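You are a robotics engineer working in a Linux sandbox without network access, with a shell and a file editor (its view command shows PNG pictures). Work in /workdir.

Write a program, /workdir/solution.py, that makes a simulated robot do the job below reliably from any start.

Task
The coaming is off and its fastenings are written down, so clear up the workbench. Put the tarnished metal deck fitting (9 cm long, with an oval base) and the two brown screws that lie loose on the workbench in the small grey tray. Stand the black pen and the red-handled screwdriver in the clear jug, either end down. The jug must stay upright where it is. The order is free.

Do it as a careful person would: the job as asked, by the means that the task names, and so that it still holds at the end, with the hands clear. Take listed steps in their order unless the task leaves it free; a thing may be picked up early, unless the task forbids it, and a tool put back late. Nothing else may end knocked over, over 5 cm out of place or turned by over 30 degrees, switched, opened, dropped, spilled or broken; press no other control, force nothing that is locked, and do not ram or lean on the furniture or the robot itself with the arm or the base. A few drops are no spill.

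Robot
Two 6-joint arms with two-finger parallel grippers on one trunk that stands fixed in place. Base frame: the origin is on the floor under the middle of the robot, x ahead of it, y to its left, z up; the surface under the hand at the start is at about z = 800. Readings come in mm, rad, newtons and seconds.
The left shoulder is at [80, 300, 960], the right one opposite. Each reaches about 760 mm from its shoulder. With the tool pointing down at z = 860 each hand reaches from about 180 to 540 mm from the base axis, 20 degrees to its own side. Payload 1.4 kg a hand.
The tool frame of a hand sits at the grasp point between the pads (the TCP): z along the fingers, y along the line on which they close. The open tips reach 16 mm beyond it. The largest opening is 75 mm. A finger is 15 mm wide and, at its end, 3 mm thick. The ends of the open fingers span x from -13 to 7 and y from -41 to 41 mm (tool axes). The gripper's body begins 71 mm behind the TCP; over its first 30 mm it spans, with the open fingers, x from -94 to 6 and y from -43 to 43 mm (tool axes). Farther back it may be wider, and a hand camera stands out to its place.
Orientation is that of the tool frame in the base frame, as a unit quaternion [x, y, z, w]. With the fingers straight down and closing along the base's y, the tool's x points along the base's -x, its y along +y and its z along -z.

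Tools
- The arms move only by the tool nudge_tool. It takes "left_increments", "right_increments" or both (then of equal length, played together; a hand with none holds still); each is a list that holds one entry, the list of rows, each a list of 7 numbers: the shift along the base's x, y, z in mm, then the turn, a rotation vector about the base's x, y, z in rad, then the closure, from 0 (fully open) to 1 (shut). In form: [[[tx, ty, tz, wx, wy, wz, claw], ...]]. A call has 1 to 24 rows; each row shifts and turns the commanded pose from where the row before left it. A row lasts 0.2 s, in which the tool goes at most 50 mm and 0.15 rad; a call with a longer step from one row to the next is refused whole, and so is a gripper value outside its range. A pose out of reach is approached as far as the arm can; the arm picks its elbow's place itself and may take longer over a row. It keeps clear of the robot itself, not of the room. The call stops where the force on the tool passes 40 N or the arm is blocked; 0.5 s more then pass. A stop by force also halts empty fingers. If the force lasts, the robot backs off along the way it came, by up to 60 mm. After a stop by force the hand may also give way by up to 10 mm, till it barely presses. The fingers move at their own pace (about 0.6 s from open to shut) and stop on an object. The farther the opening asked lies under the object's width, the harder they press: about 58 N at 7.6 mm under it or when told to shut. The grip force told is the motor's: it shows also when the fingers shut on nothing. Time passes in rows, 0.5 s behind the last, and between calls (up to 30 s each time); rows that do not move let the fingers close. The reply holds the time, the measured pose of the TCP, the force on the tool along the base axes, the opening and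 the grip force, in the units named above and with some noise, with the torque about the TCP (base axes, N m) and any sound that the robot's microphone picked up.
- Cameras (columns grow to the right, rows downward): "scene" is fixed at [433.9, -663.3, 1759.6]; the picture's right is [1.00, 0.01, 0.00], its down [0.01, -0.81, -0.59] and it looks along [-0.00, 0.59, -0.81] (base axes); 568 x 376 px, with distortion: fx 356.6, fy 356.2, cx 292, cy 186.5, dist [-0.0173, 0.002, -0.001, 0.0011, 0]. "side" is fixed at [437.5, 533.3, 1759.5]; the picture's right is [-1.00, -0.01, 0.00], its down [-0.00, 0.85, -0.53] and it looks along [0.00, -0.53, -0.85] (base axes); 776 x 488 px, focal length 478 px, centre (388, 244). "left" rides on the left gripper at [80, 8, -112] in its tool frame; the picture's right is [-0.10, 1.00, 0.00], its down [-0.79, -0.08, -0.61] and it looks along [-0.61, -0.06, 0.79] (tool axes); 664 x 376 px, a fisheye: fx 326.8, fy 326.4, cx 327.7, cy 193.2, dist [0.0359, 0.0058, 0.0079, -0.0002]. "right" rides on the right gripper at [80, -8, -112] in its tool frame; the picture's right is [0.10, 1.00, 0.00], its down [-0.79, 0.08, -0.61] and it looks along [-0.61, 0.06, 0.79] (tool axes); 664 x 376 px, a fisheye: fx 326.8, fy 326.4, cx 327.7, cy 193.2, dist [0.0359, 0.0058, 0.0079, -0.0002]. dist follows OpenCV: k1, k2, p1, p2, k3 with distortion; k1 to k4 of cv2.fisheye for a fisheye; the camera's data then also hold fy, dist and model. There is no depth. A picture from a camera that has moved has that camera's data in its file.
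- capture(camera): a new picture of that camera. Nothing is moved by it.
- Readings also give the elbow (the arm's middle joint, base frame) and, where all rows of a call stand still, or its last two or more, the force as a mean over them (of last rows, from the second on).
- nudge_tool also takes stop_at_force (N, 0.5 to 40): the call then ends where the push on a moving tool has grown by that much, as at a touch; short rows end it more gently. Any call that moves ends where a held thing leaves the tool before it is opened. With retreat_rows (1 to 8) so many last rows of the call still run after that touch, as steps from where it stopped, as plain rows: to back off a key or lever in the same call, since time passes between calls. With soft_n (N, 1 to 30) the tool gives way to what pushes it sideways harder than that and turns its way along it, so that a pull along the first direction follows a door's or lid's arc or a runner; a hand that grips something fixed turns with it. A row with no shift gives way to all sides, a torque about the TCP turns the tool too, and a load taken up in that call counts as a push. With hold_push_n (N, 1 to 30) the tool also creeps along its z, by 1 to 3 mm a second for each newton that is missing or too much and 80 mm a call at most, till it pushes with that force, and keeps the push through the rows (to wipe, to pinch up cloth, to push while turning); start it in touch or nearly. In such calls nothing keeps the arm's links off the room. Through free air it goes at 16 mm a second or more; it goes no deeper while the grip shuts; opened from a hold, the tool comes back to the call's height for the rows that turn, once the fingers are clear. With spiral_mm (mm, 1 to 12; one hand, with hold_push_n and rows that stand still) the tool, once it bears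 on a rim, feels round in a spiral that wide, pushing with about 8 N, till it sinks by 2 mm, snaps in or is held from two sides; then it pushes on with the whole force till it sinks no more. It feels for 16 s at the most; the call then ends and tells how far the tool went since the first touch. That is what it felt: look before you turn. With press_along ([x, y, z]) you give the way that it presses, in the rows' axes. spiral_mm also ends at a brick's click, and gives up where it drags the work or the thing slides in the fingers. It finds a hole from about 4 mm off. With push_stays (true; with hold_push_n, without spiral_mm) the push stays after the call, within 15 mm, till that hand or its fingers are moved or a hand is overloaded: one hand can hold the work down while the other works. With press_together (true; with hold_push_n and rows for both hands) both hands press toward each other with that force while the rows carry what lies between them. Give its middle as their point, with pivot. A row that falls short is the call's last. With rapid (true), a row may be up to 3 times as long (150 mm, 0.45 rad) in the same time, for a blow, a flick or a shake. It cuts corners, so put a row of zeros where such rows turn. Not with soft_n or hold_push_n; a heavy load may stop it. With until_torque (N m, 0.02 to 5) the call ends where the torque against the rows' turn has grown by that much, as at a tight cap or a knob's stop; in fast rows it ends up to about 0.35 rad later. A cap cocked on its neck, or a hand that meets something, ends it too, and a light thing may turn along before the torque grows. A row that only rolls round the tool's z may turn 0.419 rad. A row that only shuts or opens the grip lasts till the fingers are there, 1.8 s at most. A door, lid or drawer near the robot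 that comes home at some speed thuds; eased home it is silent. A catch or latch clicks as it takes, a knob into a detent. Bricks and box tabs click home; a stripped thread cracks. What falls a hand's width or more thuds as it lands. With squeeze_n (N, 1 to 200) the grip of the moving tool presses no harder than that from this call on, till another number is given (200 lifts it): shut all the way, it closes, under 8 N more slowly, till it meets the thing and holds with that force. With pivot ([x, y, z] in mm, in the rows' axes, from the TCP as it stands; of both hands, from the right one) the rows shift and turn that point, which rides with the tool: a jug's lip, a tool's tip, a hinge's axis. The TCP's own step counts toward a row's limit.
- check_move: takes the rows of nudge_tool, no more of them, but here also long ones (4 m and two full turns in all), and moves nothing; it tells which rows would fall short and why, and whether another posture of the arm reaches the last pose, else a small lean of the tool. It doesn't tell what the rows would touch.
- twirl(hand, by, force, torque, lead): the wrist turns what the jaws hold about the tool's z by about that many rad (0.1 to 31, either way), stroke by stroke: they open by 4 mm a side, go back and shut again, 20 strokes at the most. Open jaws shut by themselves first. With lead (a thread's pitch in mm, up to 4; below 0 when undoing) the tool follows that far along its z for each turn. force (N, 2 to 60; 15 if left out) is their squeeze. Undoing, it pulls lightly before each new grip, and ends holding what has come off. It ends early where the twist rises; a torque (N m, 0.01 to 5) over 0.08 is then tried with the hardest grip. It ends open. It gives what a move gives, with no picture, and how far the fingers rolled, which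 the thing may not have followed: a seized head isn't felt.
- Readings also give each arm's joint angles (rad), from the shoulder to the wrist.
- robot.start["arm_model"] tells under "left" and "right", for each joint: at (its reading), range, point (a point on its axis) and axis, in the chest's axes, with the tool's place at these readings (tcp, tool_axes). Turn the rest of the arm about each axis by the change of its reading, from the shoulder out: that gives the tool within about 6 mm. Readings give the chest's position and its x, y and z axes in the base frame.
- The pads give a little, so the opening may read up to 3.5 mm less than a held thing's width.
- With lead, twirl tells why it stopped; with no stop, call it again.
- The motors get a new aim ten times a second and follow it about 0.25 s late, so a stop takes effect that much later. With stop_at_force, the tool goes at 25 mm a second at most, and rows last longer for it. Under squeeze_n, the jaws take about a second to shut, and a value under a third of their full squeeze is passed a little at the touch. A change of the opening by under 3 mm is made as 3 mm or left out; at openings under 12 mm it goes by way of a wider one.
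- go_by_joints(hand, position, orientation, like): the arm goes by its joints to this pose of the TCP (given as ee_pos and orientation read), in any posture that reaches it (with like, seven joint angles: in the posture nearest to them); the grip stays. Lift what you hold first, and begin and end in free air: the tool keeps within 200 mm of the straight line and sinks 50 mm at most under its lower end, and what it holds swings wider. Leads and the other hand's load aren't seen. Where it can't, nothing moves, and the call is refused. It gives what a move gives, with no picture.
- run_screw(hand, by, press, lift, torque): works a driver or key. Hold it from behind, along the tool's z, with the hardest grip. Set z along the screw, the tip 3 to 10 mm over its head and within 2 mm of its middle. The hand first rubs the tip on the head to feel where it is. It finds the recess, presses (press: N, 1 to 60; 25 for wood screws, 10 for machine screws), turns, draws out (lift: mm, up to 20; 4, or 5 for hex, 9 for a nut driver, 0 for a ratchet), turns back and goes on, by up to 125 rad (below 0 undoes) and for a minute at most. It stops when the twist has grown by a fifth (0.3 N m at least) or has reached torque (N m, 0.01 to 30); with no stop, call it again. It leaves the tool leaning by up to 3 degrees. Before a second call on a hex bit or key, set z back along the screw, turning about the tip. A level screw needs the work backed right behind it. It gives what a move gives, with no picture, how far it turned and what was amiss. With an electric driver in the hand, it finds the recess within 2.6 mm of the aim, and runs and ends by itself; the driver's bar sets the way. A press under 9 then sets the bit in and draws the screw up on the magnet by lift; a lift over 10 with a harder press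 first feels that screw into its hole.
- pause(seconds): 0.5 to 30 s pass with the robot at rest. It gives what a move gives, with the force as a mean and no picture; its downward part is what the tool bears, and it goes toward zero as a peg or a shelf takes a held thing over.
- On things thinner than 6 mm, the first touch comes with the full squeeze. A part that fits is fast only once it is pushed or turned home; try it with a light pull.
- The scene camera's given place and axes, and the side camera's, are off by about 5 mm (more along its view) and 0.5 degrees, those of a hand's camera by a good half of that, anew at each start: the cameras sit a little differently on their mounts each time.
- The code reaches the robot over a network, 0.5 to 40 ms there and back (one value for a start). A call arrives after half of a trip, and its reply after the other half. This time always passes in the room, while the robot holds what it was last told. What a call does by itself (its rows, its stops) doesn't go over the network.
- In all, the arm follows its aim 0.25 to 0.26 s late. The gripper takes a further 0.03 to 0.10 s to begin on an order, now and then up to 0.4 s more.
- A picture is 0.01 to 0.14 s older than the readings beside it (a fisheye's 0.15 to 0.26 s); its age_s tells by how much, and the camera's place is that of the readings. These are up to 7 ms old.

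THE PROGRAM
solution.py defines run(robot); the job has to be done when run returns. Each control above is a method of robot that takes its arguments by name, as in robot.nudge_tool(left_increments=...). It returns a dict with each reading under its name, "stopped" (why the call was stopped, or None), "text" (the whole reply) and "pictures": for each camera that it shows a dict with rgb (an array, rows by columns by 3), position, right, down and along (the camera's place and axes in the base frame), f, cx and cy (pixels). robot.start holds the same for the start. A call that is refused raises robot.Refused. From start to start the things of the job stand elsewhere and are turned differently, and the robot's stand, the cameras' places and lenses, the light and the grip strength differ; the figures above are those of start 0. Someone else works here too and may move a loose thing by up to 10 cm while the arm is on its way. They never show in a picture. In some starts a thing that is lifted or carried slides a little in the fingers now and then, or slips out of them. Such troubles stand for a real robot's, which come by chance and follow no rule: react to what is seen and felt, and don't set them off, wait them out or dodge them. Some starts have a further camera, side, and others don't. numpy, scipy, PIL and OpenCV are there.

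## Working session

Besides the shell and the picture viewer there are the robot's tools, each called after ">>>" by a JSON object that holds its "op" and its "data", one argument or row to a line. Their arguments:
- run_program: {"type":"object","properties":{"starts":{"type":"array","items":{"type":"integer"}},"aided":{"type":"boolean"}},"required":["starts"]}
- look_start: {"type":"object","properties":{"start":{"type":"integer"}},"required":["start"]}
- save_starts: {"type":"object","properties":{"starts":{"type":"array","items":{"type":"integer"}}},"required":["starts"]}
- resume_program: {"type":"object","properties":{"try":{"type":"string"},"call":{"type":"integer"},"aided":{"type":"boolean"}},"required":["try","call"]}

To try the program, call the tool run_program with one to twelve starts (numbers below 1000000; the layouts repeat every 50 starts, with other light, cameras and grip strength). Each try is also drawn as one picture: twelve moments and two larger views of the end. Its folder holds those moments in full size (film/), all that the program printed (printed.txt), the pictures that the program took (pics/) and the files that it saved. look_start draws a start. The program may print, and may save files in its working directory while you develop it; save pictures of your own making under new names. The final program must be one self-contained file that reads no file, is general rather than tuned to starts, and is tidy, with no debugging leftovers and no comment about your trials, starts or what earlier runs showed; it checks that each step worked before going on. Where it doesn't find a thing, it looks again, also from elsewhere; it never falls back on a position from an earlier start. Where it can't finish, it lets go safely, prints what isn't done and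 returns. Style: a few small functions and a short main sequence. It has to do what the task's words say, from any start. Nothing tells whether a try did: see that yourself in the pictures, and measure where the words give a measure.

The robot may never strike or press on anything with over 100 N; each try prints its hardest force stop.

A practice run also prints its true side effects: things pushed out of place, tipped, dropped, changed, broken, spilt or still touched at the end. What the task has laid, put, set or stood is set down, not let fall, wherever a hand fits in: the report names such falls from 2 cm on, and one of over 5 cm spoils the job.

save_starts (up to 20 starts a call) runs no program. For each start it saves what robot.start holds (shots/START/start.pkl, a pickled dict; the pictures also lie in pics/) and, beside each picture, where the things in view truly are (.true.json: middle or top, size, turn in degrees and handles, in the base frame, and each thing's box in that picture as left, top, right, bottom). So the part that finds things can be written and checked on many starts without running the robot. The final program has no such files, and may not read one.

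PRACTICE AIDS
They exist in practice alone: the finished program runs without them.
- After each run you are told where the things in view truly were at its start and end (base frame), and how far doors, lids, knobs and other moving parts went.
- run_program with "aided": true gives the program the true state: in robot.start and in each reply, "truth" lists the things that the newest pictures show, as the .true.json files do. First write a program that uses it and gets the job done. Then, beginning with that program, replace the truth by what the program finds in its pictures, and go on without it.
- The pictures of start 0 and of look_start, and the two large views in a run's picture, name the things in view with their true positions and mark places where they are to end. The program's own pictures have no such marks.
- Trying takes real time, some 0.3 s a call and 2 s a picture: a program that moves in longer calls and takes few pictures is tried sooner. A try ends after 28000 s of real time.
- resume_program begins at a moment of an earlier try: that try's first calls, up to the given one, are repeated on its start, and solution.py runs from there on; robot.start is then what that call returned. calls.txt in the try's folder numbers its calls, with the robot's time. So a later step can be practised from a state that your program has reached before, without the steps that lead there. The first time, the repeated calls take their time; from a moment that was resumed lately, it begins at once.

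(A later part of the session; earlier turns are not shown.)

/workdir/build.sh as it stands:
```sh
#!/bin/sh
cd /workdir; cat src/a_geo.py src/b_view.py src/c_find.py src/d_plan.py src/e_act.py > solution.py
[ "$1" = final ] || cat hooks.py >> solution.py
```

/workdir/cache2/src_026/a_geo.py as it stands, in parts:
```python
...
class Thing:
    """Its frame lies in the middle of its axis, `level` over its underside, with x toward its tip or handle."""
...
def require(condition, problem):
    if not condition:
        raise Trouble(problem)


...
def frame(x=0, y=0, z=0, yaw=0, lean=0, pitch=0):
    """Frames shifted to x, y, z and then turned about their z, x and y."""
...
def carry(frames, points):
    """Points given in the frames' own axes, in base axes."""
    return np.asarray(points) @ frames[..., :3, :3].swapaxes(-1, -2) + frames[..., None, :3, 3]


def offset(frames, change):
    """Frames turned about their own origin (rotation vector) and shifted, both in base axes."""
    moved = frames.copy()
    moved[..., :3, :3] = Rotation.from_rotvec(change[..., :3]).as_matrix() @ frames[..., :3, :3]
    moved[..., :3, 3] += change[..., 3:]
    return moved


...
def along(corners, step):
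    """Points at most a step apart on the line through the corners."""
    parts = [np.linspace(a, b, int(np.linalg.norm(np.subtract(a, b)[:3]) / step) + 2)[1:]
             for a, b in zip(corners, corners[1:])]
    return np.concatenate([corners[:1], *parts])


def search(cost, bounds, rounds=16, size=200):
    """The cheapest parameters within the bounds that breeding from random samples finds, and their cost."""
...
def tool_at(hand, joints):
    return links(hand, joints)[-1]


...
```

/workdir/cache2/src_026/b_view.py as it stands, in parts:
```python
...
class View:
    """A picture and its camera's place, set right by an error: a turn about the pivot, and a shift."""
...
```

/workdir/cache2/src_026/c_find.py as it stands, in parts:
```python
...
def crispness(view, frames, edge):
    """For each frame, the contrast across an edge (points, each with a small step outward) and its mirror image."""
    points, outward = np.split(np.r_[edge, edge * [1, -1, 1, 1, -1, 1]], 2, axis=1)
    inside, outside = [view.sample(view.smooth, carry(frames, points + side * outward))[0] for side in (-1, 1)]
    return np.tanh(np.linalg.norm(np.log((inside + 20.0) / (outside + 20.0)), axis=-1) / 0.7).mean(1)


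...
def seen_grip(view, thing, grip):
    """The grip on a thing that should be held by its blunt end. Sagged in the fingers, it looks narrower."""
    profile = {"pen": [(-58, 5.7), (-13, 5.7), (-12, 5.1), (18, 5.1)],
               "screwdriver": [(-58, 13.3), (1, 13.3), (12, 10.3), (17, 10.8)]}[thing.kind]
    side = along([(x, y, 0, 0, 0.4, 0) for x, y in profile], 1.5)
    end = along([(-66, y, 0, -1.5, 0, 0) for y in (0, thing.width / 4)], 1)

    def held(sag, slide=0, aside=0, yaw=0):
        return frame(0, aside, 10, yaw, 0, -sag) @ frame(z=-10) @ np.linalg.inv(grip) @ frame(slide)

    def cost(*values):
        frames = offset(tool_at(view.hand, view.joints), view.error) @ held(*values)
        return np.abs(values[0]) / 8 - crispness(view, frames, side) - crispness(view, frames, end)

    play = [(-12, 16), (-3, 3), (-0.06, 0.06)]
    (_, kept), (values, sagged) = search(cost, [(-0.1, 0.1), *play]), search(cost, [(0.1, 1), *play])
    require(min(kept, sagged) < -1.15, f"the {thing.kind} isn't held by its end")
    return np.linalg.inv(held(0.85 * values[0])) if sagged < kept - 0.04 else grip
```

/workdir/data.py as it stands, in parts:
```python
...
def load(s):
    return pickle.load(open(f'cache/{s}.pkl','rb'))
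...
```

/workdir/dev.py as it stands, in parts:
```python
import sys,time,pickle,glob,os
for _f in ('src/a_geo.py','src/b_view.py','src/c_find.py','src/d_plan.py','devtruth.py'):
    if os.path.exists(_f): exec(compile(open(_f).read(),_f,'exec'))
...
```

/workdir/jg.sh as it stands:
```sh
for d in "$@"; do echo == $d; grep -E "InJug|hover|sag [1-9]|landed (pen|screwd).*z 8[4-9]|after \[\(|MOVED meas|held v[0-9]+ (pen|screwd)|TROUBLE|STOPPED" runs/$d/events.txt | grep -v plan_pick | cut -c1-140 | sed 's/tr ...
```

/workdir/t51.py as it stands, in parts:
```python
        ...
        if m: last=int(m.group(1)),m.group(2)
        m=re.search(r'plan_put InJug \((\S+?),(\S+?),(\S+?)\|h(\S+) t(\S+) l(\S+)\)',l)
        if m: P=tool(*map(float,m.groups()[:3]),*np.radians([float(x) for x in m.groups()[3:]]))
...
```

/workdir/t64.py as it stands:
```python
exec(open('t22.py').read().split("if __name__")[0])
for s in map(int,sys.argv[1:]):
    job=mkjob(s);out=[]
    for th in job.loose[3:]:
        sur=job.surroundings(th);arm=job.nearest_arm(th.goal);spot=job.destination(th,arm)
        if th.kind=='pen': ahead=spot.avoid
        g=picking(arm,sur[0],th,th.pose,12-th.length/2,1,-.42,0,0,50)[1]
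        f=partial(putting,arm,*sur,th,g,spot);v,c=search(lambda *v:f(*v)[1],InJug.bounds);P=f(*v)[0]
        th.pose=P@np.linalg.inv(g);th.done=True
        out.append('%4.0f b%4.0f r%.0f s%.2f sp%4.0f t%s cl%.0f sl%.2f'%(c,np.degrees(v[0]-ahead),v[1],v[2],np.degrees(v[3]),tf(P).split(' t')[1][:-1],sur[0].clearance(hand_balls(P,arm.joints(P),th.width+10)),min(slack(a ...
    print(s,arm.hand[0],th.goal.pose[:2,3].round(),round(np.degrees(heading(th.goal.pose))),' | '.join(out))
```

```bash
cd /workdir && export OMP_NUM_THREADS=1 OPENBLAS_NUM_THREADS=1 && cat > t70.py <<'E'
import sys,glob,pickle,re
from multiprocessing import Pool
exec(''.join(open('src/'+f).read() for f in ('a_geo.py','b_view.py','c_find.py','d_plan.py','e_act.py')))
cv2.setNumThreads(1)
NAMES={'pen':'black pen','screwdriver':'red screwdriver'}
def one(d):
    V,M,F=pickle.load(open(d+'/log.pkl','rb'));out=[]
    ev=open(d+'/events.txt').read().split('\n')
    for i,(v,(t,truth,held)) in enumerate(zip(V,M)):
        if not held or held[0] not in NAMES: continue
        kind,grip,read=held
        if grip[0,3]>-45: continue
        tr=[x for x in truth if x['name']==NAMES[kind]]
        if not tr: continue
        view=View(*v)
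        th=Thing(kind,*{'pen':(132,12,5.5),'screwdriver':(133,26,13)}[kind])
        profile = {"pen": [(-58, 5.7), (-13, 5.7), (-12, 5.1), (18, 5.1)],"screwdriver": [(-58, 13.3), (1, 13.3), (12, 10.3), (17, 10.8)]}[kind]
        side = along([(x, y, 0, 0, 0.4, 0) for x, y in profile], 1.5)
        end = along([(-66, y, 0, -1.5, 0, 0) for y in (0, th.width / 4)], 1)
        H=offset(tool_at(view.hand, view.joints), view.error)
        def hd(sag, slide=0, aside=0, yaw=0):
            return frame(0, aside, 10, yaw, 0, -sag) @ frame(z=-10) @ np.linalg.inv(grip) @ frame(slide)
        def cost(*values):
            frames = H @ hd(*values)
            return np.abs(values[0]) / 8 - crispness(view, frames, side) - crispness(view, frames, end)
        val,c=search(cost,[(-0.1,0.1),(-12,16),(-3,3),(-0.2,0.2)])
        P0=H@hd(0);P1=H@hd(*val)
        c0=carry(np.linalg.inv(P0),[tr[0]['centre']])[0];c1=carry(np.linalg.inv(P1),[tr[0]['centre']])[0]
        out.append((d[5:],i,kind,val,c,c0,c1))
    return out
if __name__=='__main__':
    ds=sorted(glob.glob('runs/02[468]_*'))
    with Pool(4) as p: R=sum(p.map(one,ds),[])
    pickle.dump(R,open('cache2/t70.pkl','wb'))
    for k in NAMES:
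        r=[x for x in R if x[2]==k]
        for x in r: print(x[0],x[1],k[:3],'sag%.2f sl%3.0f as%4.1f yaw%5.2f c%.2f'%(*x[3],x[4]),x[5].round(),x[6].round())
        print(k,len(r),'rms before',np.sqrt((np.array([x[5] for x in r])**2).mean(0)).round(1),'after',np.sqrt((np.array([x[6] for x in r])**2).mean(0)).round(1))
E
nproc; time python3 t70.py
```

```text
1
024_start51 21 pen sag-0.00 sl -2 as 0.1 yaw-0.01 c-1.53 [-0. -1. -0.] [ 1. -1. -0.]
024_start54 24 pen sag-0.00 sl -4 as 0.2 yaw-0.01 c-1.78 [-4. -0. -0.] [-0. -1. -0.]
024_start61 21 pen sag0.00 sl -1 as-0.8 yaw-0.02 c-1.75 [-1. -0.  2.] [ 0. -2.  2.]
024_start66 22 pen sag0.01 sl -2 as-1.6 yaw-0.03 c-1.66 [-1.  2. -1.] [ 1. -1. -1.]
024_start70 22 pen sag0.02 sl  0 as-1.4 yaw-0.00 c-1.63 [ 2. -1.  1.] [ 2. -3.  2.]
024_start71 24 pen sag-0.00 sl  1 as-0.8 yaw-0.02 c-1.77 [ 1.  1. -0.] [ 0. -1. -0.]
024_start76 22 pen sag-0.00 sl -3 as-1.0 yaw-0.02 c-1.68 [-6.  1. -1.] [-3. -1. -2.]
024_start78 22 pen sag0.00 sl  3 as 0.7 yaw-0.00 c-1.65 [ 5. -2.  2.] [ 2. -1.  2.]
024_start80 22 pen sag0.02 sl  4 as 0.1 yaw-0.01 c-1.78 [ 3. -1.  1.] [-0. -2.  2.]
024_start82 21 pen sag-0.06 sl 16 as 0.6 yaw 0.20 c-0.78 [ 18. 124. -70.] [-27. 132. -79.]
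024_start82 38 pen sag0.01 sl -0 as 1.4 yaw 0.01 c-1.59 [1. 0. 0.] [1. 2. 1.]
024_start84 22 pen sag0.04 sl -1 as-0.0 yaw-0.01 c-1.70 [ 0. -0.  3.] [ 1. -1.  6.]
024_start89 22 pen sag0.00 sl  2 as-0.8 yaw-0.02 c-1.71 [ 3. -1.  1.] [ 1. -3.  1.]
026_start100 22 pen sag-0.01 sl  0 as-1.2 yaw-0.04 c-1.78 [-0.  2.  1.] [-0. -1.  0.]
026_start104 22 pen sag-0.01 sl  0 as 0.1 yaw-0.03 c-1.74 [3. 3. 1.] [3. 2. 0.]
026_start105 22 pen sag-0.00 sl -1 as-0.4 yaw-0.03 c-1.72 [-1.  3. -1.] [ 0.  1. -1.]
026_start109 22 pen sag0.04 sl  1 as-0.2 yaw-0.02 c-1.70 [1. 1. 0.] [ 0. -0.  2.]
026_start110 21 pen sag-0.00 sl -5 as-0.9 yaw-0.02 c-1.71 [-5.  1.  0.] [-0. -1.  0.]
026_start111 21 pen sag-0.01 sl -0 as-0.3 yaw-0.01 c-1.76 [ 2. -2. -0.] [ 2. -3. -1.]
026_start120 22 pen sag0.01 sl -1 as-1.6 yaw-0.00 c-1.66 [1. 1. 0.] [ 2. -1.  0.]
026_start121 22 pen sag-0.04 sl  2 as 0.2 yaw-0.03 c-1.74 [ 3.  1. -1.] [ 2. -0. -3.]
026_start129 22 pen sag-0.04 sl -1 as-0.7 yaw-0.03 c-1.66 [ 2.  1. -0.] [ 3. -1. -2.]
026_start131 21 pen sag0.00 sl -1 as-0.1 yaw-0.01 c-1.81 [-1.  1. -2.] [-0.  0. -2.]
028_start108 22 pen sag0.04 sl  0 as-0.8 yaw-0.03 c-1.60 [0. 0. 0.] [ 0. -2.  2.]
028_start115 21 pen sag0.03 sl -0 as 0.5 yaw-0.01 c-1.73 [ 0. -1.  0.] [ 0. -1.  2.]
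028_start117 21 pen sag0.00 sl -5 as-1.0 yaw-0.02 c-1.73 [-4.  0. -1.] [ 0. -2. -1.]
028_start130 23 pen sag-0.05 sl -4 as-0.3 yaw-0.01 c-1.71 [-1. -0. -2.] [ 2. -1. -5.]
028_start132 23 pen sag0.09 sl  0 as-0.5 yaw-0.03 c-1.71 [-1.  1.  1.] [-1. -2.  6.]
028_start133 22 pen sag0.02 sl  1 as-0.7 yaw-0.03 c-1.71 [ 2. -0.  2.] [ 1. -2.  3.]
028_start134 22 pen sag0.01 sl -0 as-0.8 yaw-0.02 c-1.76 [ 2. -0.  1.] [ 2. -2.  1.]
028_start135 22 pen sag0.01 sl  0 as-0.6 yaw-0.02 c-1.76 [-1.  1. -3.] [-1. -1. -2.]
028_start136 21 pen sag0.02 sl -2 as-0.7 yaw-0.00 c-1.61 [-2. -0. -1.] [ 0. -1. -0.]
028_start137 22 pen sag0.00 sl -2 as-0.9 yaw-0.02 c-1.68 [-2. -0. -0.] [-0. -2. -0.]
028_start138 24 pen sag0.01 sl  1 as 0.4 yaw-0.01 c-1.78 [3. 1. 3.] [2. 1. 3.]
028_start139 22 pen sag0.00 sl  1 as-0.5 yaw-0.03 c-1.74 [3. 1. 0.] [ 2. -1.  1.]
pen 35 rms before [ 3.9 20.9 12. ] after [ 4.7 22.3 13.6]
024_start51 24 scr sag0.07 sl -1 as 0.2 yaw 0.02 c-1.73 [ 1. -2. -1.] [ 1. -0.  3.]
024_start54 27 scr sag0.09 sl  2 as 0.7 yaw 0.02 c-1.76 [ 3.  2. -3.] [2. 4. 2.]
024_start54 28 scr sag0.08 sl  1 as 0.5 yaw 0.02 c-1.75 [ 3.  3. -4.] [2. 5. 1.]
024_start61 24 scr sag0.01 sl  4 as-0.6 yaw 0.07 c-1.46 [ 9. -5.  1.] [ 6. -1.  1.]
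024_start61 25 scr sag0.01 sl  3 as-1.1 yaw 0.07 c-1.75 [ 9. -3.  0.] [6. 1. 1.]
024_start66 24 scr sag-0.05 sl  0 as-0.7 yaw-0.02 c-1.63 [ 5.  3. -1.] [ 4.  0. -4.]
024_start70 25 scr sag0.01 sl  1 as-0.4 yaw 0.02 c-1.71 [ 4. -1.  1.] [ 3. -1.  1.]
024_start71 26 scr sag0.05 sl -1 as 0.5 yaw-0.00 c-1.68 [ 3. -1. -3.] [ 3. -1.  0.]
024_start71 27 scr sag0.07 sl -1 as 0.6 yaw-0.00 c-1.71 [ 2. -0. -5.] [ 2. -0. -1.]
024_start76 24 scr sag0.03 sl  3 as 0.5 yaw-0.03 c-1.63 [ 4.  5. -1.] [1. 4. 1.]
024_start78 24 scr sag0.03 sl  1 as 0.2 yaw 0.00 c-1.78 [ 5. -0. -1.] [ 4. -0.  1.]
024_start80 25 scr sag-0.01 sl  2 as 0.3 yaw 0.04 c-1.51 [ 4. -1. -1.] [ 1.  2. -2.]
024_start82 23 scr sag-0.07 sl -1 as 1.1 yaw 0.01 c-1.60 [ 4. -2.  2.] [ 6.  0. -2.]
024_start84 24 scr sag-0.01 sl -4 as-0.8 yaw-0.04 c-1.64 [0. 4. 2.] [4. 2. 1.]
024_start89 27 scr sag-0.00 sl -3 as-0.4 yaw-0.02 c-1.74 [ 2.  2. -2.] [ 5.  1. -1.]
026_start100 24 scr sag0.01 sl  1 as-0.0 yaw-0.04 c-1.80 [ 3.  2. -2.] [ 2.  0. -1.]
026_start104 25 scr sag-0.01 sl  0 as 0.9 yaw-0.03 c-1.70 [2. 2. 0.] [ 2.  1. -1.]
026_start105 25 scr sag0.03 sl  0 as 0.1 yaw-0.03 c-1.78 [ 3. -1.  1.] [ 3. -3.  3.]
026_start109 25 scr sag0.03 sl -0 as 0.4 yaw 0.01 c-1.63 [ 3.  1. -2.] [ 3.  2. -0.]
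026_start110 23 scr sag-0.03 sl -2 as 0.6 yaw 0.00 c-1.60 [1. 1. 1.] [ 3.  1. -1.]
026_start111 24 scr sag0.10 sl  1 as-0.2 yaw-0.01 c-1.49 [ 5.  1. -5.] [ 4. -1.  1.]
026_start120 25 scr sag-0.00 sl -3 as 0.1 yaw-0.02 c-1.65 [ 2. -0.  1.] [ 5. -1.  0.]
026_start121 24 scr sag-0.00 sl -5 as 0.7 yaw-0.02 c-1.62 [-0. -1. -1.] [ 5. -1. -1.]
026_start129 25 scr sag-0.01 sl -1 as-0.2 yaw 0.01 c-1.75 [2. 1. 1.] [3. 2. 0.]
026_start131 24 scr sag0.03 sl -0 as 0.6 yaw-0.03 c-1.74 [ 2.  0. -0.] [ 3. -1.  1.]
028_start108 24 scr sag0.05 sl  0 as 0.5 yaw-0.00 c-1.68 [ 3.  0. -4.] [ 3. -0. -2.]
028_start115 24 scr sag0.00 sl  1 as 0.6 yaw 0.13 c-1.67 [ 4. -6.  0.] [3. 2. 0.]
028_start117 23 scr sag-0.05 sl -3 as-0.4 yaw-0.02 c-1.72 [2. 3. 1.] [ 5.  1. -2.]
028_start130 26 scr sag0.00 sl  2 as 0.7 yaw 0.00 c-1.73 [ 3. -1. -1.] [ 2.  0. -1.]
028_start132 25 scr sag-0.07 sl -3 as 1.4 yaw-0.02 c-1.59 [ 2. -0.  2.] [ 5.  1. -2.]
028_start133 24 scr sag0.02 sl -2 as 0.6 yaw 0.01 c-1.76 [ 2. -1.  0.] [ 3. -0.  1.]
028_start134 24 scr sag0.02 sl -3 as-0.0 yaw 0.02 c-1.75 [1. 1. 1.] [4. 1. 2.]
028_start135 24 scr sag-0.06 sl -2 as 1.3 yaw-0.01 c-1.70 [2. 0. 1.] [ 4.  2. -2.]
028_start136 24 scr sag0.03 sl -1 as-1.0 yaw 0.02 c-1.82 [ 2. -1. -1.] [ 3. -1.  1.]
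028_start137 25 scr sag-0.00 sl  1 as 0.7 yaw-0.03 c-1.74 [ 2.  0. -0.] [ 2. -1. -0.]
028_start138 26 scr sag-0.05 sl -3 as 0.3 yaw 0.00 c-1.64 [2. 0. 0.] [ 5.  1. -2.]
028_start139 25 scr sag-0.01 sl  2 as 0.4 yaw-0.07 c-1.71 [ 7.  3. -2.] [ 4. -1. -3.]
screwdriver 37 rms before [3.6 2.2 1.9] after [3.7 1.7 1.6]
real	0m28.775s
user	0m48.187s
sys	0m6.410s
```

```bash
cd /workdir && export OMP_NUM_THREADS=1 OPENBLAS_NUM_THREADS=1 && cp -r src cache2/src_028 && python3 - <<'E'
p='src/c_find.py';s=open(p).read()
old=s[s.index("    play = [(-12, 16)"):]
new='''    play = [(-12, 16), (-3, 3), (-0.18, 0.18)]
    (level, kept), (sunk, sagged) = search(cost, [(-0.1, 0.1), *play]), search(cost, [(0.1, 1), *play])
    require(min(kept, sagged) < -1.15, f"the {thing.kind} isn't held by its end")
    sag, _, _, yaw = 0.85 * (sunk if sagged < kept - 0.04 else level * [0, 0, 0, 1])
    return np.linalg.inv(held(sag, yaw=yaw))
'''
s=s.replace(old,new)
s=s.replace('"""The grip on a thing that should be held by its blunt end. Sagged in the fingers, it looks narrower."""','"""The grip on a thing that should be held by its blunt end: it may be askew, or sag and so look narrower."""')
open(p,'w').write(s)
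E
cat > t71.py <<'E'
import sys,glob,pickle,re
SRC=sys.argv[1]
exec(''.join(open(SRC+'/'+f).read() for f in ('a_geo.py','b_view.py','c_find.py','d_plan.py','e_act.py')))
cv2.setNumThreads(1)
NAMES={'pen':'black pen','screwdriver':'red screwdriver'}
R=[]
for d in sorted(glob.glob('runs/02[123468]_*')):
    try: V,M,F=pickle.load(open(d+'/log.pkl','rb'))
    except Exception as e: continue
    for i,(v,(t,truth,held)) in enumerate(zip(V,M)):
        if not held or held[0] not in NAMES: continue
        kind,grip,read=held
        if grip[0,3]>-45: continue
        tr=[x for x in truth if x['name']==NAMES[kind]]
        if not tr: continue
        view=View(*v)
        th=Thing(kind,*{'pen':(132,12,5.5),'screwdriver':(133,26,13)}[kind])
        H=offset(tool_at(view.hand, view.joints), view.error)
        c0=carry(grip@np.linalg.inv(H),[tr[0]['centre']])[0]
        try: g=seen_grip(view,th,grip)
        except Trouble: print(d[5:],i,kind,'rejected',c0.round());continue
        c1=carry(g@np.linalg.inv(H),[tr[0]['centre']])[0]
        R.append((kind,c0,c1))
        if max(abs(c0[1:]).max(),abs(c1[1:]).max())>4: print(d[5:],i,kind,c0.round(),c1.round())
for k in NAMES:
    r=[x for x in R if x[0]==k];print(k,len(r),*[np.sqrt((np.array([x[j] for x in r])**2).mean(0)).round(1) for j in (1,2)])
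E
python3 t71.py cache2/src_028; echo; python3 t71.py src
```

```text
021_start16 22 pen [ -6.   1. -23.] [ 0.  0. -3.]
021_start17 21 pen [-4.  9. -4.] [-4.  9. -4.]
021_start17 23 screwdriver [ 7.  7. -0.] [ 7.  7. -0.]
021_start72 21 pen [ -3.   8. -10.] [ -3.   8. -10.]
021_start72 23 screwdriver [ 3.  8. -0.] [ 3.  8. -0.]
021_start73 24 screwdriver [4. 1. 5.] [4. 1. 5.]
022_start1 24 screwdriver [ 2. -2. -5.] [ 2. -2. -5.]
022_start25 21 pen rejected [-86.   4.   4.]
022_start26 22 pen [-5.  6. -2.] [-5.  6. -2.]
022_start26 24 screwdriver [ 4.  4. -4.] [ 4.  4. -4.]
022_start27 24 screwdriver [ 4. -2. -5.] [ 4. -2. -5.]
022_start28 26 screwdriver [ 2. -2.  5.] [ 2. -2.  5.]
023_start35 25 screwdriver [ 9.  5. -1.] [ 9.  5. -1.]
023_start39 25 screwdriver [4. 5. 0.] [4. 5. 0.]
024_start61 24 screwdriver [ 9. -5.  1.] [ 9. -5.  1.]
024_start71 27 screwdriver [ 2. -0. -5.] [ 2. -0. -5.]
024_start76 24 screwdriver [ 4.  5. -1.] [ 4.  5. -1.]
024_start82 21 pen rejected [ 18. 124. -70.]
024_start84 24 screwdriver [0. 4. 2.] [0. 4. 2.]
026_start111 24 screwdriver [ 5.  1. -5.] [ 5.  1. -5.]
028_start108 24 screwdriver [ 3.  0. -4.] [ 3.  0. -4.]
028_start115 24 screwdriver [ 4. -6.  0.] [ 4. -6.  0.]
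pen 58 [2.5 2.3 3.6] [2.4 2.3 2. ]
screwdriver 62 [3.9 2.6 2.2] [3.9 2.6 2.2]

021_start16 22 pen [ -6.   1. -23.] [ 0. -0. -3.]
021_start17 21 pen [-4.  9. -4.] [-4.  9. -3.]
021_start17 23 screwdriver [ 7.  7. -0.] [ 7.  8. -0.]
021_start72 21 pen [ -3.   8. -10.] [ -3.   7. -10.]
021_start72 23 screwdriver [ 3.  8. -0.] [3. 8. 0.]
021_start73 24 screwdriver [4. 1. 5.] [ 4. -1.  5.]
022_start1 24 screwdriver [ 2. -2. -5.] [ 2. -2. -5.]
022_start25 21 pen rejected [-86.   4.   4.]
022_start26 22 pen [-5.  6. -2.] [-5.  5. -2.]
022_start26 24 screwdriver [ 4.  4. -4.] [ 4.  1. -4.]
022_start27 24 screwdriver [ 4. -2. -5.] [ 4. -2. -5.]
022_start28 26 screwdriver [ 2. -2.  5.] [ 2. -2.  5.]
023_start35 25 screwdriver [ 9.  5. -1.] [ 9.  1. -1.]
023_start39 25 screwdriver [4. 5. 0.] [5. 1. 0.]
024_start61 24 screwdriver [ 9. -5.  1.] [ 9. -1.  1.]
024_start71 27 screwdriver [ 2. -0. -5.] [ 2. -1. -5.]
024_start76 24 screwdriver [ 4.  5. -1.] [ 4.  4. -1.]
024_start82 21 pen rejected [ 18. 124. -70.]
024_start84 24 screwdriver [0. 4. 2.] [0. 3. 2.]
026_start111 24 screwdriver [ 5.  1. -5.] [ 5. -0. -5.]
028_start108 24 screwdriver [ 3.  0. -4.] [ 3. -0. -5.]
028_start115 24 screwdriver [ 4. -6.  0.] [4. 1. 0.]
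pen 58 [2.5 2.3 3.6] [2.4 2.1 2. ]
screwdriver 62 [3.9 2.6 2.2] [3.9 2.  2.2]
```

```bash
cd /workdir && export OMP_NUM_THREADS=1 OPENBLAS_NUM_THREADS=1 && head -30 t22.py | cut -c1-200; ./build.sh; python3 t64.py 0 1 2 3 4 5 8 9 10 11 15 20 21 29 31 34 37 39
```

```text
# offline planner check on true layouts (no hand errors)
from dev import *
from truth import truth
exec(open('src/e_act.py').read())
def mkjob(s):
    job=Job.__new__(Job);job.arms=[]
    for h in SIDE:
        a=Arm.__new__(Arm);a.hand=h;a.learn([]);a.load=None;a.opening=75;job.arms.append(a)
    job.things=make_things();job.loose=job.things[2:];job.clutter=from_truth(truth(s),job.things)
    return job
def tf(T): return '(%.0f,%.0f,%.0f|h%.0f t%.0f l%.0f)' % (*T[:3, 3], np.degrees(np.arctan2(-T[0, 1], T[1, 1])), np.degrees(np.arctan2(-T[2, 0], -T[2, 2])), np.degrees(np.arcsin(T[2, 1])))
if __name__=='__main__':
  kinds=sys.argv[1].split(',');_s=search;C=[]
  def search(*a,**k):
    r=_s(*a,**k);C.append(r);return r
  for s in (map(int,sys.argv[2:]) if sys.argv[2:] else range(40)):
    job=mkjob(s)
    for th in job.loose:
        if th.kind not in kinds: continue
        C.clear();arms=list({job.nearest_arm(th),job.nearest_arm(th.goal)})
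        try: c,arm,pose,grip,op,spot=job.plan_pick(th,arms);txt=f'{arm.hand[0]} {tf(pose)} {type(spot).__name__} sl {slack(arm.joints(pose)):.2f} {slack(arm.joints(frame(z=70)@pose)):.2f} cl {job.room
        except Trouble: txt='FAIL'
        print(s,th.kind,th.pose[:2,3].round(),round(np.degrees(heading(th.pose))),txt,[round(c[1]) for c in C],flush=True)
0 r [611. -23.] 96   10 b -46 r8 s0.14 sp 204 t59 l3 cl6 sl0.25 |   13 b  28 r10 s0.12 sp 165 t59 l-2 cl8 sl0.26
1 r [ 475. -100.] 0    1 b -50 r7 s0.20 sp 184 t54 l1 cl16 sl0.36 |    7 b  41 r6 s0.16 sp 180 t57 l-0 cl12 sl0.54
2 r [ 546. -152.] 170    1 b  49 r7 s0.20 sp 175 t55 l-1 cl16 sl0.30 |    7 b -47 r7 s0.16 sp 181 t57 l0 cl12 sl0.30
3 r [ 575. -100.] 0    2 b -48 r8 s0.21 sp 194 t54 l3 cl13 sl0.29 |    7 b  38 r7 s0.16 sp 177 t57 l-0 cl12 sl0.30
4 r [625. -50.] 0    9 b  39 r8 s0.14 sp 160 t59 l-3 cl8 sl0.25 |   15 b -42 r8 s0.14 sp 207 t59 l4 cl4 sl0.28
5 l [575.   0.] 0    6 b  38 r8 s0.18 sp 161 t56 l-3 cl10 sl0.26 |   11 b -34 r8 s0.14 sp 191 t58 l1 cl10 sl0.26
8 r [539. -51.] 89    1 b -48 r7 s0.21 sp 191 t54 l2 cl14 sl0.29 |    7 b  41 r7 s0.15 sp 177 t58 l-0 cl12 sl0.35
9 l [581.   3.] -98    6 b  43 r9 s0.16 sp 160 t57 l-3 cl9 sl0.26 |   11 b -31 r8 s0.13 sp 190 t58 l1 cl10 sl0.27
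10 r [595. -70.] -86    4 b  41 r9 s0.19 sp 164 t56 l-3 cl11 sl0.26 |    9 b -34 r7 s0.15 sp 188 t57 l1 cl11 sl0.26
11 l [610.  20.] 80    9 b  39 r9 s0.15 sp 157 t58 l-3 cl7 sl0.26 |   15 b -43 r10 s0.14 sp 208 t59 l4 cl3 sl0.26
15 r [529. -62.] -5    1 b  47 r7 s0.20 sp 173 t54 l-1 cl15 sl0.30 |    7 b -42 r5 s0.16 sp 181 t57 l0 cl13 sl0.33
20 r [629.  -0.] 106   14 b  50 r6 s0.12 sp 144 t60 l-4 cl3 sl0.28 |   19 b -39 r7 s0.10 sp 210 t61 l3 cl4 sl0.23
21 r [630. -74.] 81    9 b  44 r7 s0.16 sp 154 t58 l-4 cl6 sl0.26 |   13 b -29 r9 s0.13 sp 195 t59 l2 cl8 sl0.25
29 r [ 650. -182.] 98    6 b -40 r8 s0.15 sp 197 t58 l2 cl10 sl0.28 |   12 b  34 r8 s0.15 sp 166 t58 l-2 cl8 sl0.25
31 r [ 408. -162.] 73    1 b -50 r6 s0.20 sp 183 t54 l1 cl17 sl0.30 |    7 b  49 r6 s0.16 sp 180 t57 l0 cl13 sl0.28
34 r [ 575. -100.] 0    2 b -49 r7 s0.21 sp 195 t54 l3 cl13 sl0.28 |    7 b  39 r6 s0.16 sp 176 t57 l-1 cl12 sl0.29
37 r [431. -42.] 9    1 b  51 r8 s0.20 sp 177 t55 l-1 cl16 sl0.30 |    7 b -44 r4 s0.17 sp 182 t56 l0 cl12 sl0.49
39 l [575.   0.] 0    6 b -40 r10 s0.18 sp 199 t56 l3 cl10 sl0.25 |   11 b  37 r8 s0.15 sp 166 t58 l-2 cl8 sl0.26
```

```bash
cd /workdir && sh jg.sh 024_start71 024_start61; for d in runs/024_* runs/026_* runs/028_*; do grep -E "plan_put InJug|landed pen.*z 8[4-9]|after \[\(" $d/events.txt | grep -A1 -B1 "landed pen" | tr -d '\n' | sed 's/ \+/ /g; s/plan_put InJug//; s/landed pen true-est//' | cut -c1-150; echo " ${d#runs/}"; done
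```

```text
== 024_start71
 273.1 plan_put InJug (641,-49,929|h52 t62 l-1) 6.5 clear 9
 279.8   held v24 pen w 12.5  [ 3.  3. -0.]
 279.8 plan_put InJug (643,-45,929|h50 t62 l-2) 6.5 clear 8
 285.5   hover est-plan -2 true foot over rim 45.0 true-est [-0. -1. -2.]
 294.4   landed pen true-est [-0. -4. -3.] z 869.0 tilt 79
 299.0    MOVED measuring jug [619. -51. 872.] by 14
 299.0   after [('ck pen', 131, 850.0)]
 324.7 plan_put InJug (655,-77,931|h-3 t61 l3) 11.9 clear 6
 330.6   held v26 screwdriver w 25.1  [ 4. -1. -2.]
 335.1   held v27 screwdriver w 25.1  [ 4. -0. -4.]
 335.1 plan_put InJug (637,-73,931|h-3 t60 l2) 8.8 clear 9
 340.6   hover est-plan -2 true foot over rim 42.0 true-est [ 2.  2. -4.]
 349.6   landed screwdriver true-est [ 1. -1. -5.] z 870.0 tilt 85
 354.4   after [('driver', 81, 869.0), ('ck pen', 131, 850.0)]
== 024_start61
 239.7 plan_put InJug (638,19,928|h9 t64 l3) 10.9 clear 5
 246.4   held v21 pen w 12.7  [-1. -2.  2.]
 246.4 plan_put InJug (620,47,929|h54 t65 l-3) 11.0 clear 4
 251.8   hover est-plan -3 true foot over rim 47.0 true-est [-2. -1.  0.]
 260.8   landed pen true-est [-2. -4. -1.] z 868.0 tilt 77
 265.4    MOVED measuring jug [591.  38. 872.] by 22
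 265.4   after [('ck pen', 88, 864.0)]
 309.5   after [('ck pen', 88, 864.0)]
 341.4 plan_put InJug (635,8,930|h-35 t63 l0) 7.2 clear 8
 349.5   held v24 screwdriver w 25.4  [10. -6.  1.]
 354.6   held v25 screwdriver w 25.4  [ 9. -2.  0.]
 354.6 plan_put InJug (613,6,929|h-31 t62 l-0) 5.1 clear 8
 360.1   hover est-plan -13 true foot over rim 27.0 true-est [-4.  3. -8.]
 366.9   landed screwdriver true-est [-4.  6. -9.] z 869.0 tilt 80
 371.6   after [('driver', 76, 868.0), ('ck pen', 126, 850.0)]
 230.3  (502,-118,926|h-30 t63 l-0) 3.9 clear 9 244.8  [-2. 2. 1.] z 868.0 tilt 75 249.5 after [('ck pen', 73, 867.0)]
 024_start51
 319.3  (653,-61,929|h-7 t63 l2) 5.7 clear 9 334.7  [-1. 0. 3.] z 869.0 tilt 85 339.4 after [('ck pen', 81, 868.0)]
 024_start54
 246.4  (620,47,929|h54 t65 l-3) 11.0 clear 4 260.8  [-2. -4. -1.] z 868.0 tilt 77 265.4 after [('ck pen', 88, 864.0)]
 024_start61
 280.0  (603,-110,930|h-20 t60 l1) 1.8 clear 13 296.7  [-2. 0. 1.] z 869.0 tilt 80 301.3 after [('ck pen', 75, 868.0)]
 024_start66
 287.4  (635,-19,929|h-54 t64 l2) 8.8 clear 6 302.9  [-2. 3. -0.] z 869.0 tilt 81 307.5 after [('ck pen', 82, 867.0)]
 024_start70
 279.8  (643,-45,929|h50 t62 l-2) 6.5 clear 8 294.4  [-0. -4. -3.] z 869.0 tilt 79 299.0 after [('ck pen', 131, 850.0)]
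 024_start71
 307.6  (556,-90,930|h-19 t55 l1) 1.0 clear 16 323.2  [-0. -1. 3.] z 869.0 tilt 79 327.9 after [('ck pen', 73, 867.0)]
 024_start76
 293.4  (460,-89,931|h73 t56 l-0) 0.8 clear 16 307.7  [-5. -4. -3.] z 869.0 tilt 84 312.3 after [('ck pen', 77, 867.0)]
 024_start78
 289.7  (646,-165,931|h-11 t56 l4) 4.4 clear 9 304.4  [-2. 0. -3.] z 869.0 tilt 88 308.8 after [('ck pen', 83, 868.0)]
 024_start80
 439.0  (615,-141,930|h53 t59 l-0) 3.7 clear 14 454.7  [-4. -1. 1.] z 869.0 tilt 101 459.3 after [('driver', 74, 868.0), ('ck pen', 107, 866.0)]
 024_start82
 290.8  (589,-77,930|h55 t57 l-2) 3.1 clear 11 306.4  [-3. -4. 1.] z 869.0 tilt 82 311.0 after [('ck pen', 77, 867.0)]
 024_start84
 297.9  (608,-5,928|h-3 t64 l1) 5.7 clear 9 312.9  [-3. 0. -3.] z 869.0 tilt 78 317.7 after [('ck pen', 74, 868.0)]
 024_start89
 300.4  (614,2,931|h47 t59 l-3) 8.1 clear 7 315.6  [-0. -3. -0.] z 869.0 tilt 81 320.1 after [('ck pen', 73, 866.0)]
 026_start100
 287.1  (641,-24,928|h53 t62 l-2) 6.9 clear 7 301.4  [ 1. -4. -1.] z 869.0 tilt 79 306.0 after [('ck pen', 75, 868.0)]
 026_start104
 292.2  (603,-5,930|h2 t60 l2) 4.9 clear 9 307.0  [ 1. 0. -1.] z 869.0 tilt 79 313.0 after [('ck pen', 75, 868.0)]
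 026_start105
 278.2  (604,-7,929|h-2 t62 l1) 4.7 clear 11 292.8  [-3. 0. -1.] z 869.0 tilt 78 298.2 after [('ck pen', 72, 867.0)]
 026_start109
 243.1  (603,-53,928|h59 t59 l-1) 2.8 clear 12 257.7  [ 0. -1. 4.] z 869.0 tilt 79 262.4 after [('ck pen', 73, 867.0)]
 026_start110
 236.2  (637,22,929|h3 t66 l1) 10.8 clear 7 251.0  [-3. 2. -1.] z 869.0 tilt 81 256.5 after [('ck pen', 76, 868.0)]
 026_start111
 286.3  (649,10,929|h-1 t64 l-2) 8.4 clear 7 301.6  [-3. -2. -0.] z 869.0 tilt 80 306.3 after [('ck pen', 74, 867.0)]
 026_start120
 280.0  (646,-45,929|h49 t62 l-2) 6.7 clear 8 292.4  [-0. -4. -7.] z 868.0 tilt 77 297.0 after [('ck pen', 72, 867.0)]
 026_start121
 237.2  (668,-157,928|h42 t61 l-1) 5.2 clear 10 252.8  [-2. -4. -1.] z 869.0 tilt 79 257.5 after [('ck pen', 74, 866.0)]
 026_start129
 244.5  (418,-136,930|h69 t58 l-0) 0.9 clear 14 260.9  [-0. -2. 2.] z 869.0 tilt 78 265.6 after [('ck pen', 71, 867.0)]
 026_start131
 289.1  (563,-55,930|h-13 t58 l1) 1.5 clear 13 304.2  [-2. 1. -1.] z 869.0 tilt 79 309.3 after [('ck pen', 74, 867.0)]
 028_start108
 239.3  (558,-74,927|h-22 t64 l0) 3.0 clear 10 253.5  [-2. 1. 1.] z 869.0 tilt 83 258.5 after [('ck pen', 81, 868.0)]
 028_start115
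 237.3  (588,-28,931|h55 t54 l-3) 2.6 clear 12 253.4  [-2. 0. 5.] z 869.0 tilt 81 258.0 after [('ck pen', 74, 868.0)]
 028_start117
 296.6  (655,-164,929|h-17 t60 l2) 4.0 clear 11 311.5  [0. 1. 0.] z 869.0 tilt 79 315.9 after [('ck pen', 74, 868.0)]
 028_start130
 291.1  (627,-173,930|h-25 t60 l1) 2.1 clear 13 306.8  [-3. 1. 2.] z 868.0 tilt 77 311.5 after [('ck pen', 71, 867.0)]
 028_start132
 275.1  (541,-25,930|h-13 t60 l1) 1.4 clear 13 290.0  [-5. 1. -0.] z 869.0 tilt 78 294.7 after [('ck pen', 71, 866.0)]
 028_start133
 279.4  (593,-77,930|h54 t57 l-2) 2.9 clear 12 294.0  [-2. -3. 0.] z 869.0 tilt 79 298.6 after [('ck pen', 74, 867.0)]
 028_start134
 288.8  (600,-59,931|h-9 t56 l2) 2.3 clear 12 302.8  [ 1. -0. 0.] z 869.0 tilt 81 307.4 after [('ck pen', 74, 868.0)]
 028_start135
 245.6  (555,-6,927|h-13 t64 l0) 3.4 clear 10 259.5  [-0. 1. -1.] z 868.0 tilt 77 263.7 after [('ck pen', 74, 868.0)]
 028_start136
 292.4  (437,-20,930|h87 t56 l-0) 0.7 clear 15 309.3  [-1. 0. 2.] z 869.0 tilt 78 314.0 after [('ck pen', 71, 867.0)]
 028_start137
 315.4  (551,-59,931|h-15 t58 l1) 1.3 clear 14 329.8  [-5. 0. -3.] z 869.0 tilt 84 335.7 after [('ck pen', 81, 867.0)]
 028_start138
 281.4  (606,-3,930|h2 t61 l1) 6.1 clear 10 296.3  [-2. -1. -4.] z 869.0 tilt 79 300.8 after [('ck pen', 74, 867.0)]
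 028_start139
```

```bash
cd /workdir && cat > t72.py <<'E'
import sys,glob,pickle,re,numpy as np
for d in sorted(sum([glob.glob('runs/'+a) for a in sys.argv[1:]],[])):
    V,M,F=pickle.load(open(d+'/log.pkl','rb'))
    T={}
    for t,truth,held in M:
        for x in truth or []: T[x['name']]=x
    j=T['measuring jug'];a=np.radians(j['yaw']);ax=np.array(j['centre'][:2])-16*np.array([np.cos(a),np.sin(a)])
    ev=open(d+'/events.txt').read().split('\n');out=[];tips=[]
    for k,n in (('pen','black pen'),('screwdriver','red screwdriver')):
        i=[i for i,l in enumerate(ev) if re.search(f'landed {k} .*z 8[4-9]',l)][-1]
        plan=[l for l in ev[:i] if 'plan_put InJug' in l][-1];P=np.array(re.search(r'\((.*?)\|',plan).group(1).split(','),float)
        touch=[l for l in ev[:i] if 'touch high' in l][-1];miss=np.array(re.search(r'miss \[(.*?)\]',touch).group(1).split(),float)
        te=np.array(re.search(r'true-est \[(.*?)\]',ev[i]).group(1).split(),float)
        u=P[:2]-ax;r=np.linalg.norm(u);u/=r;w=np.array([-u[1],u[0]])
        x=T[n];c=np.array(x['centre'][:2])-ax;y=np.radians(x['yaw'])+np.pi*(k=='pen');tl=np.radians(min(x['tilt'],180-x['tilt']))
        dirn=np.array([np.cos(y),np.sin(y)]);dirn*=-np.sign(dirn@c)
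        tip=c+66*np.cos(tl)*dirn;tips.append(tip)
        out.append('tcp r%.0f b%4.0f miss(%3.0f,%3.0f) te(%3.0f,%3.0f) tip(%3.0f,%3.0f) z%.0f'%(r,np.degrees(np.arctan2(u[1],u[0])),miss@u,miss@w,te[:2]@u,te[:2]@w,tip@u,tip@w,x['centre'][2]))
    print(d[5:].replace('start',''),' | '.join(out),'apart %.0f'%np.linalg.norm(tips[0]-tips[1]))
E
python3 t72.py '026_*' '028_*'
```

```text
026_100 tcp r22 b  81 miss(  3, -4) te( -3, -0) tip( 11, -7) z866 | tcp r23 b -10 miss(  4,  3) te( -2, -1) tip( 13,  1) z869 apart 12
026_104 tcp r29 b  65 miss(  4, -3) te( -3, -3) tip( 17, -4) z867 | tcp r25 b -23 miss(  2,  4) te( -2, -2) tip( 10, -2) z868 apart 20
026_105 tcp r25 b -12 miss(  3,  3) te(  1,  0) tip( 15,  5) z868 | tcp r27 b -80 miss(  3,  4) te( -3, -0) tip( 10,  1) z868 apart 18
026_109 tcp r24 b -14 miss(  3,  3) te( -3, -1) tip( 10, -0) z867 | tcp r22 b  72 miss(  3, -2) te(  0, -1) tip( 16, -1) z868 apart 18
026_110 tcp r22 b  68 miss(  3, -4) te( -1, -0) tip( 10, -3) z867 | tcp r25 b -23 miss(  4,  4) te( -2,  0) tip(  9,  2) z868 apart 10
026_111 tcp r27 b  -5 miss(  5,  3) te( -3,  2) tip( 18,  3) z868 | tcp r23 b -78 miss(  3,  3) te( -2,  2) tip( 13,  5) z869 apart 17
026_120 tcp r23 b  16 miss(  5, -3) te( -3, -1) tip( 13, -3) z867 | tcp r23 b -63 miss(  3,  1) te( -1, -3) tip( 11, -3) z868 apart 16
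026_121 tcp r29 b  61 miss(  3, -1) te( -3, -2) tip( 11, -4) z867 | tcp r29 b -14 miss(  5,  4) te( -1,  1) tip( 18,  3) z869 apart 13
026_129 tcp r28 b  48 miss(  3, -3) te( -4, -1) tip( 16, -4) z867 | tcp r25 b -22 miss(  5,  5) te( -3, -0) tip( 13,  6) z869 apart 9
026_131 tcp r24 b  69 miss(  2,  0) te( -2, -1) tip(  8, -0) z867 | tcp r23 b -25 miss(  1,  2) te( -2, -1) tip(  8, -1) z868 apart 13
028_108 tcp r26 b -18 miss(  2,  4) te( -2,  0) tip( 13,  2) z867 | tcp r25 b  68 miss(  2, -1) te( -0,  1) tip( 11, -1) z868 apart 14
028_115 tcp r27 b -25 miss(  1,  1) te( -2,  0) tip( 20, -1) z868 | tcp r24 b  65 miss(  2, -1) te( -5,  6) tip( 28,-19) z855 apart 29
028_117 tcp r24 b  68 miss(  5, -4) te( -1,  2) tip( 16, -4) z868 | tcp r30 b -12 miss(  5,  4) te( -4, -1) tip( 10,  1) z868 apart 15
028_130 tcp r30 b -27 miss(  3,  4) te( -0,  1) tip( 16,  3) z868 | tcp r24 b  42 miss(  1, -0) te( -1, -1) tip(  7, -4) z868 apart 10
028_132 tcp r26 b -32 miss(  1,  3) te( -3, -1) tip(  7, -2) z867 | tcp r25 b  61 miss(  2, -4) te( -4,  1) tip(  3, -1) z868 apart 8
028_133 tcp r25 b -23 miss(  2,  3) te( -5, -1) tip(  7, -5) z866 | tcp r23 b  70 miss(  2, -3) te( -2,  3) tip(  3,  2) z867 apart 11
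028_134 tcp r27 b  59 miss(  4, -3) te( -4,  0) tip( 26,-21) z848 | tcp r28 b -13 miss(  5,  4) te( -3,  0) tip( 12,  3) z868 apart 22
028_135 tcp r22 b -27 miss(  3,  4) te(  1,  0) tip( 15,  6) z868 | tcp r27 b  75 miss(  4, -6) te( -2,  0) tip( 11, -3) z869 apart 15
028_136 tcp r27 b -13 miss(  4,  4) te( -0,  1) tip( 14,  2) z868 | tcp r26 b -86 miss(  4,  4) te( -2,  2) tip( 14,  6) z869 apart 13
028_137 tcp r22 b  88 miss(  1, -3) te( -0,  1) tip(  7, -1) z867 | tcp r24 b -20 miss(  2,  1) te( -1, -1) tip( 10, -4) z868 apart 16
028_138 tcp r24 b -22 miss(  1,  3) te( -5, -2) tip( 18,  0) z867 | tcp r28 b  64 miss(  4, -2) te( -4, -2) tip( 11, -7) z868 apart 15
028_139 tcp r27 b  -6 miss(  2,  2) te( -2, -1) tip( 15,  2) z867 | tcp r28 b -64 miss(  3,  1) te( -6, -1) tip(  6, -4) z868 apart 18
```

```bash
cd /workdir && cat > t73.py <<'E'
import sys,glob,re,numpy as np,collections
G=collections.defaultdict(list)
for d in sorted(sum([glob.glob('runs/'+a) for a in sys.argv[1:]],[])):
    ev=open(d+'/events.txt').read().split('\n');hand=None
    for i,l in enumerate(ev):
        m=re.search(r'plan_pick (\w+) (\w+) \((.*?)\|',l)
        if m: kind,hand=m.group(1),m.group(2);P=np.array(m.group(3).split(','),float);what='pick '+kind
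        m=re.search(r'plan_put (\w+) \((.*?)\|',l)
        if m: P=np.array(m.group(2).split(','),float);what='put '+m.group(1)+' '+kind
        m=re.search(r'touch high (\S+) miss \[(.*?)\]',l)
        if m:
            miss=np.array(m.group(2).split(),float);u=P[:2]-[60,300 if hand=='left' else -300];r=np.linalg.norm(u);u/=r
            G[what].append((r,miss@u,miss@[-u[1],u[0]]*(1 if hand=='left' else -1),float(m.group(1))))
for k,v in sorted(G.items()):
    v=np.array(v);print('%-28s n%3d reach %.0f out %.1f±%.1f side %.1f±%.1f high %.1f±%.1f'%(k,len(v),v[:,0].mean(),v[:,1].mean(),v[:,1].std(),v[:,2].mean(),v[:,2].std(),v[:,3].mean(),v[:,3].std()))
v=np.concatenate([np.array(v) for k,v in G.items() if 'Jug' not in k])
for lo in range(200,700,80):
    w=v[(v[:,0]>=lo)&(v[:,0]<lo+80)]
    if len(w): print(lo,len(w),w[:,1].mean().round(1),w[:,1].std().round(1))
E
python3 t73.py '024_*' '026_*' '028_*'
```

```text
pick fitting                 n 36 reach 572 out 1.6±1.6 side -0.1±0.9 high 1.7±1.9
pick pen                     n 60 reach 449 out 1.1±1.2 side 0.1±0.8 high 0.8±2.0
pick screw                   n 70 reach 385 out 0.7±1.4 side -0.3±0.7 high 0.2±1.0
pick screwdriver             n 53 reach 374 out 0.8±1.0 side -0.0±0.8 high 0.5±1.8
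put InJug pen                n 34 reach 586 out 4.0±1.3 side -0.2±0.7 high -1.4±2.3
put InJug screwdriver        n 34 reach 585 out 4.4±1.6 side -0.3±0.7 high 1.7±2.5
put InTray fitting           n 35 reach 424 out 4.2±2.7 side 0.2±1.3 high 3.4±6.0
put InTray screw             n 68 reach 423 out 2.3±2.2 side 0.2±0.9 high 2.2±2.8
put OnBench pen              n 24 reach 381 out 1.4±0.9 side 0.3±1.4 high -0.3±1.6
put OnBench screwdriver      n 18 reach 376 out 0.8±1.2 side 0.3±0.8 high 0.3±2.5
200 17 0.7 0.9
280 67 0.8 1.3
360 146 1.4 2.0
440 86 2.4 2.2
520 35 1.4 1.4
600 13 3.3 1.6
```

```bash
cd /workdir && ./build.sh final && python3 -m py_compile solution.py && tail -32 src/c_find.py
```

```text
    inside, outside = [view.sample(view.smooth, carry(frames, points + side * outward))[0] for side in (-1, 1)]
    return np.tanh(np.linalg.norm(np.log((inside + 20.0) / (outside + 20.0)), axis=-1) / 0.7).mean(1)


def finger_shift(view, pose, gap):
    """How far, in the tool's axes, the edges of the open fingers appear from their place."""
    edge = along([(6, 14, -27, 0, 1, 0), (6, 7, -8, 0, 1, 0), (6, 3, 13, 1, 1, 1), (6, 0, 13, 1, -1, 1),
                  (-6, 0, 13, 0, -1, 0), (-13, 0, 5, 0, -1, 0), (-30, 0, -18, 0, -1, 0)], 2)
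    edge = edge * [1, 1, 1, 0.8, 0.8, 0.8] + [0, gap, 0, 0, 0, 0]
    return search(lambda *shift: np.square(shift).sum(0) / 40**2 - crispness(view, pose @ frame(*shift), edge),
                  [(-10, 10)] * 3)[0]


def seen_grip(view, thing, grip):
    """The grip on a thing that should be held by its blunt end: it may be askew, or sag and so look narrower."""
    profile = {"pen": [(-58, 5.7), (-13, 5.7), (-12, 5.1), (18, 5.1)],
               "screwdriver": [(-58, 13.3), (1, 13.3), (12, 10.3), (17, 10.8)]}[thing.kind]
    side = along([(x, y, 0, 0, 0.4, 0) for x, y in profile], 1.5)
    end = along([(-66, y, 0, -1.5, 0, 0) for y in (0, thing.width / 4)], 1)

    def held(sag, slide=0, aside=0, yaw=0):
        return frame(0, aside, 10, yaw, 0, -sag) @ frame(z=-10) @ np.linalg.inv(grip) @ frame(slide)

    def cost(*values):
        frames = offset(tool_at(view.hand, view.joints), view.error) @ held(*values)
        return np.abs(values[0]) / 8 - crispness(view, frames, side) - crispness(view, frames, end)

    play = [(-12, 16), (-3, 3), (-0.18, 0.18)]
    (level, kept), (sunk, sagged) = search(cost, [(-0.1, 0.1), *play]), search(cost, [(0.1, 1), *play])
    require(min(kept, sagged) < -1.15, f"the {thing.kind} isn't held by its end")
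    sag, _, _, yaw = 0.85 * (sunk if sagged < kept - 0.04 else level * [0, 0, 0, 1])
    return np.linalg.inv(held(sag, yaw=yaw))
```

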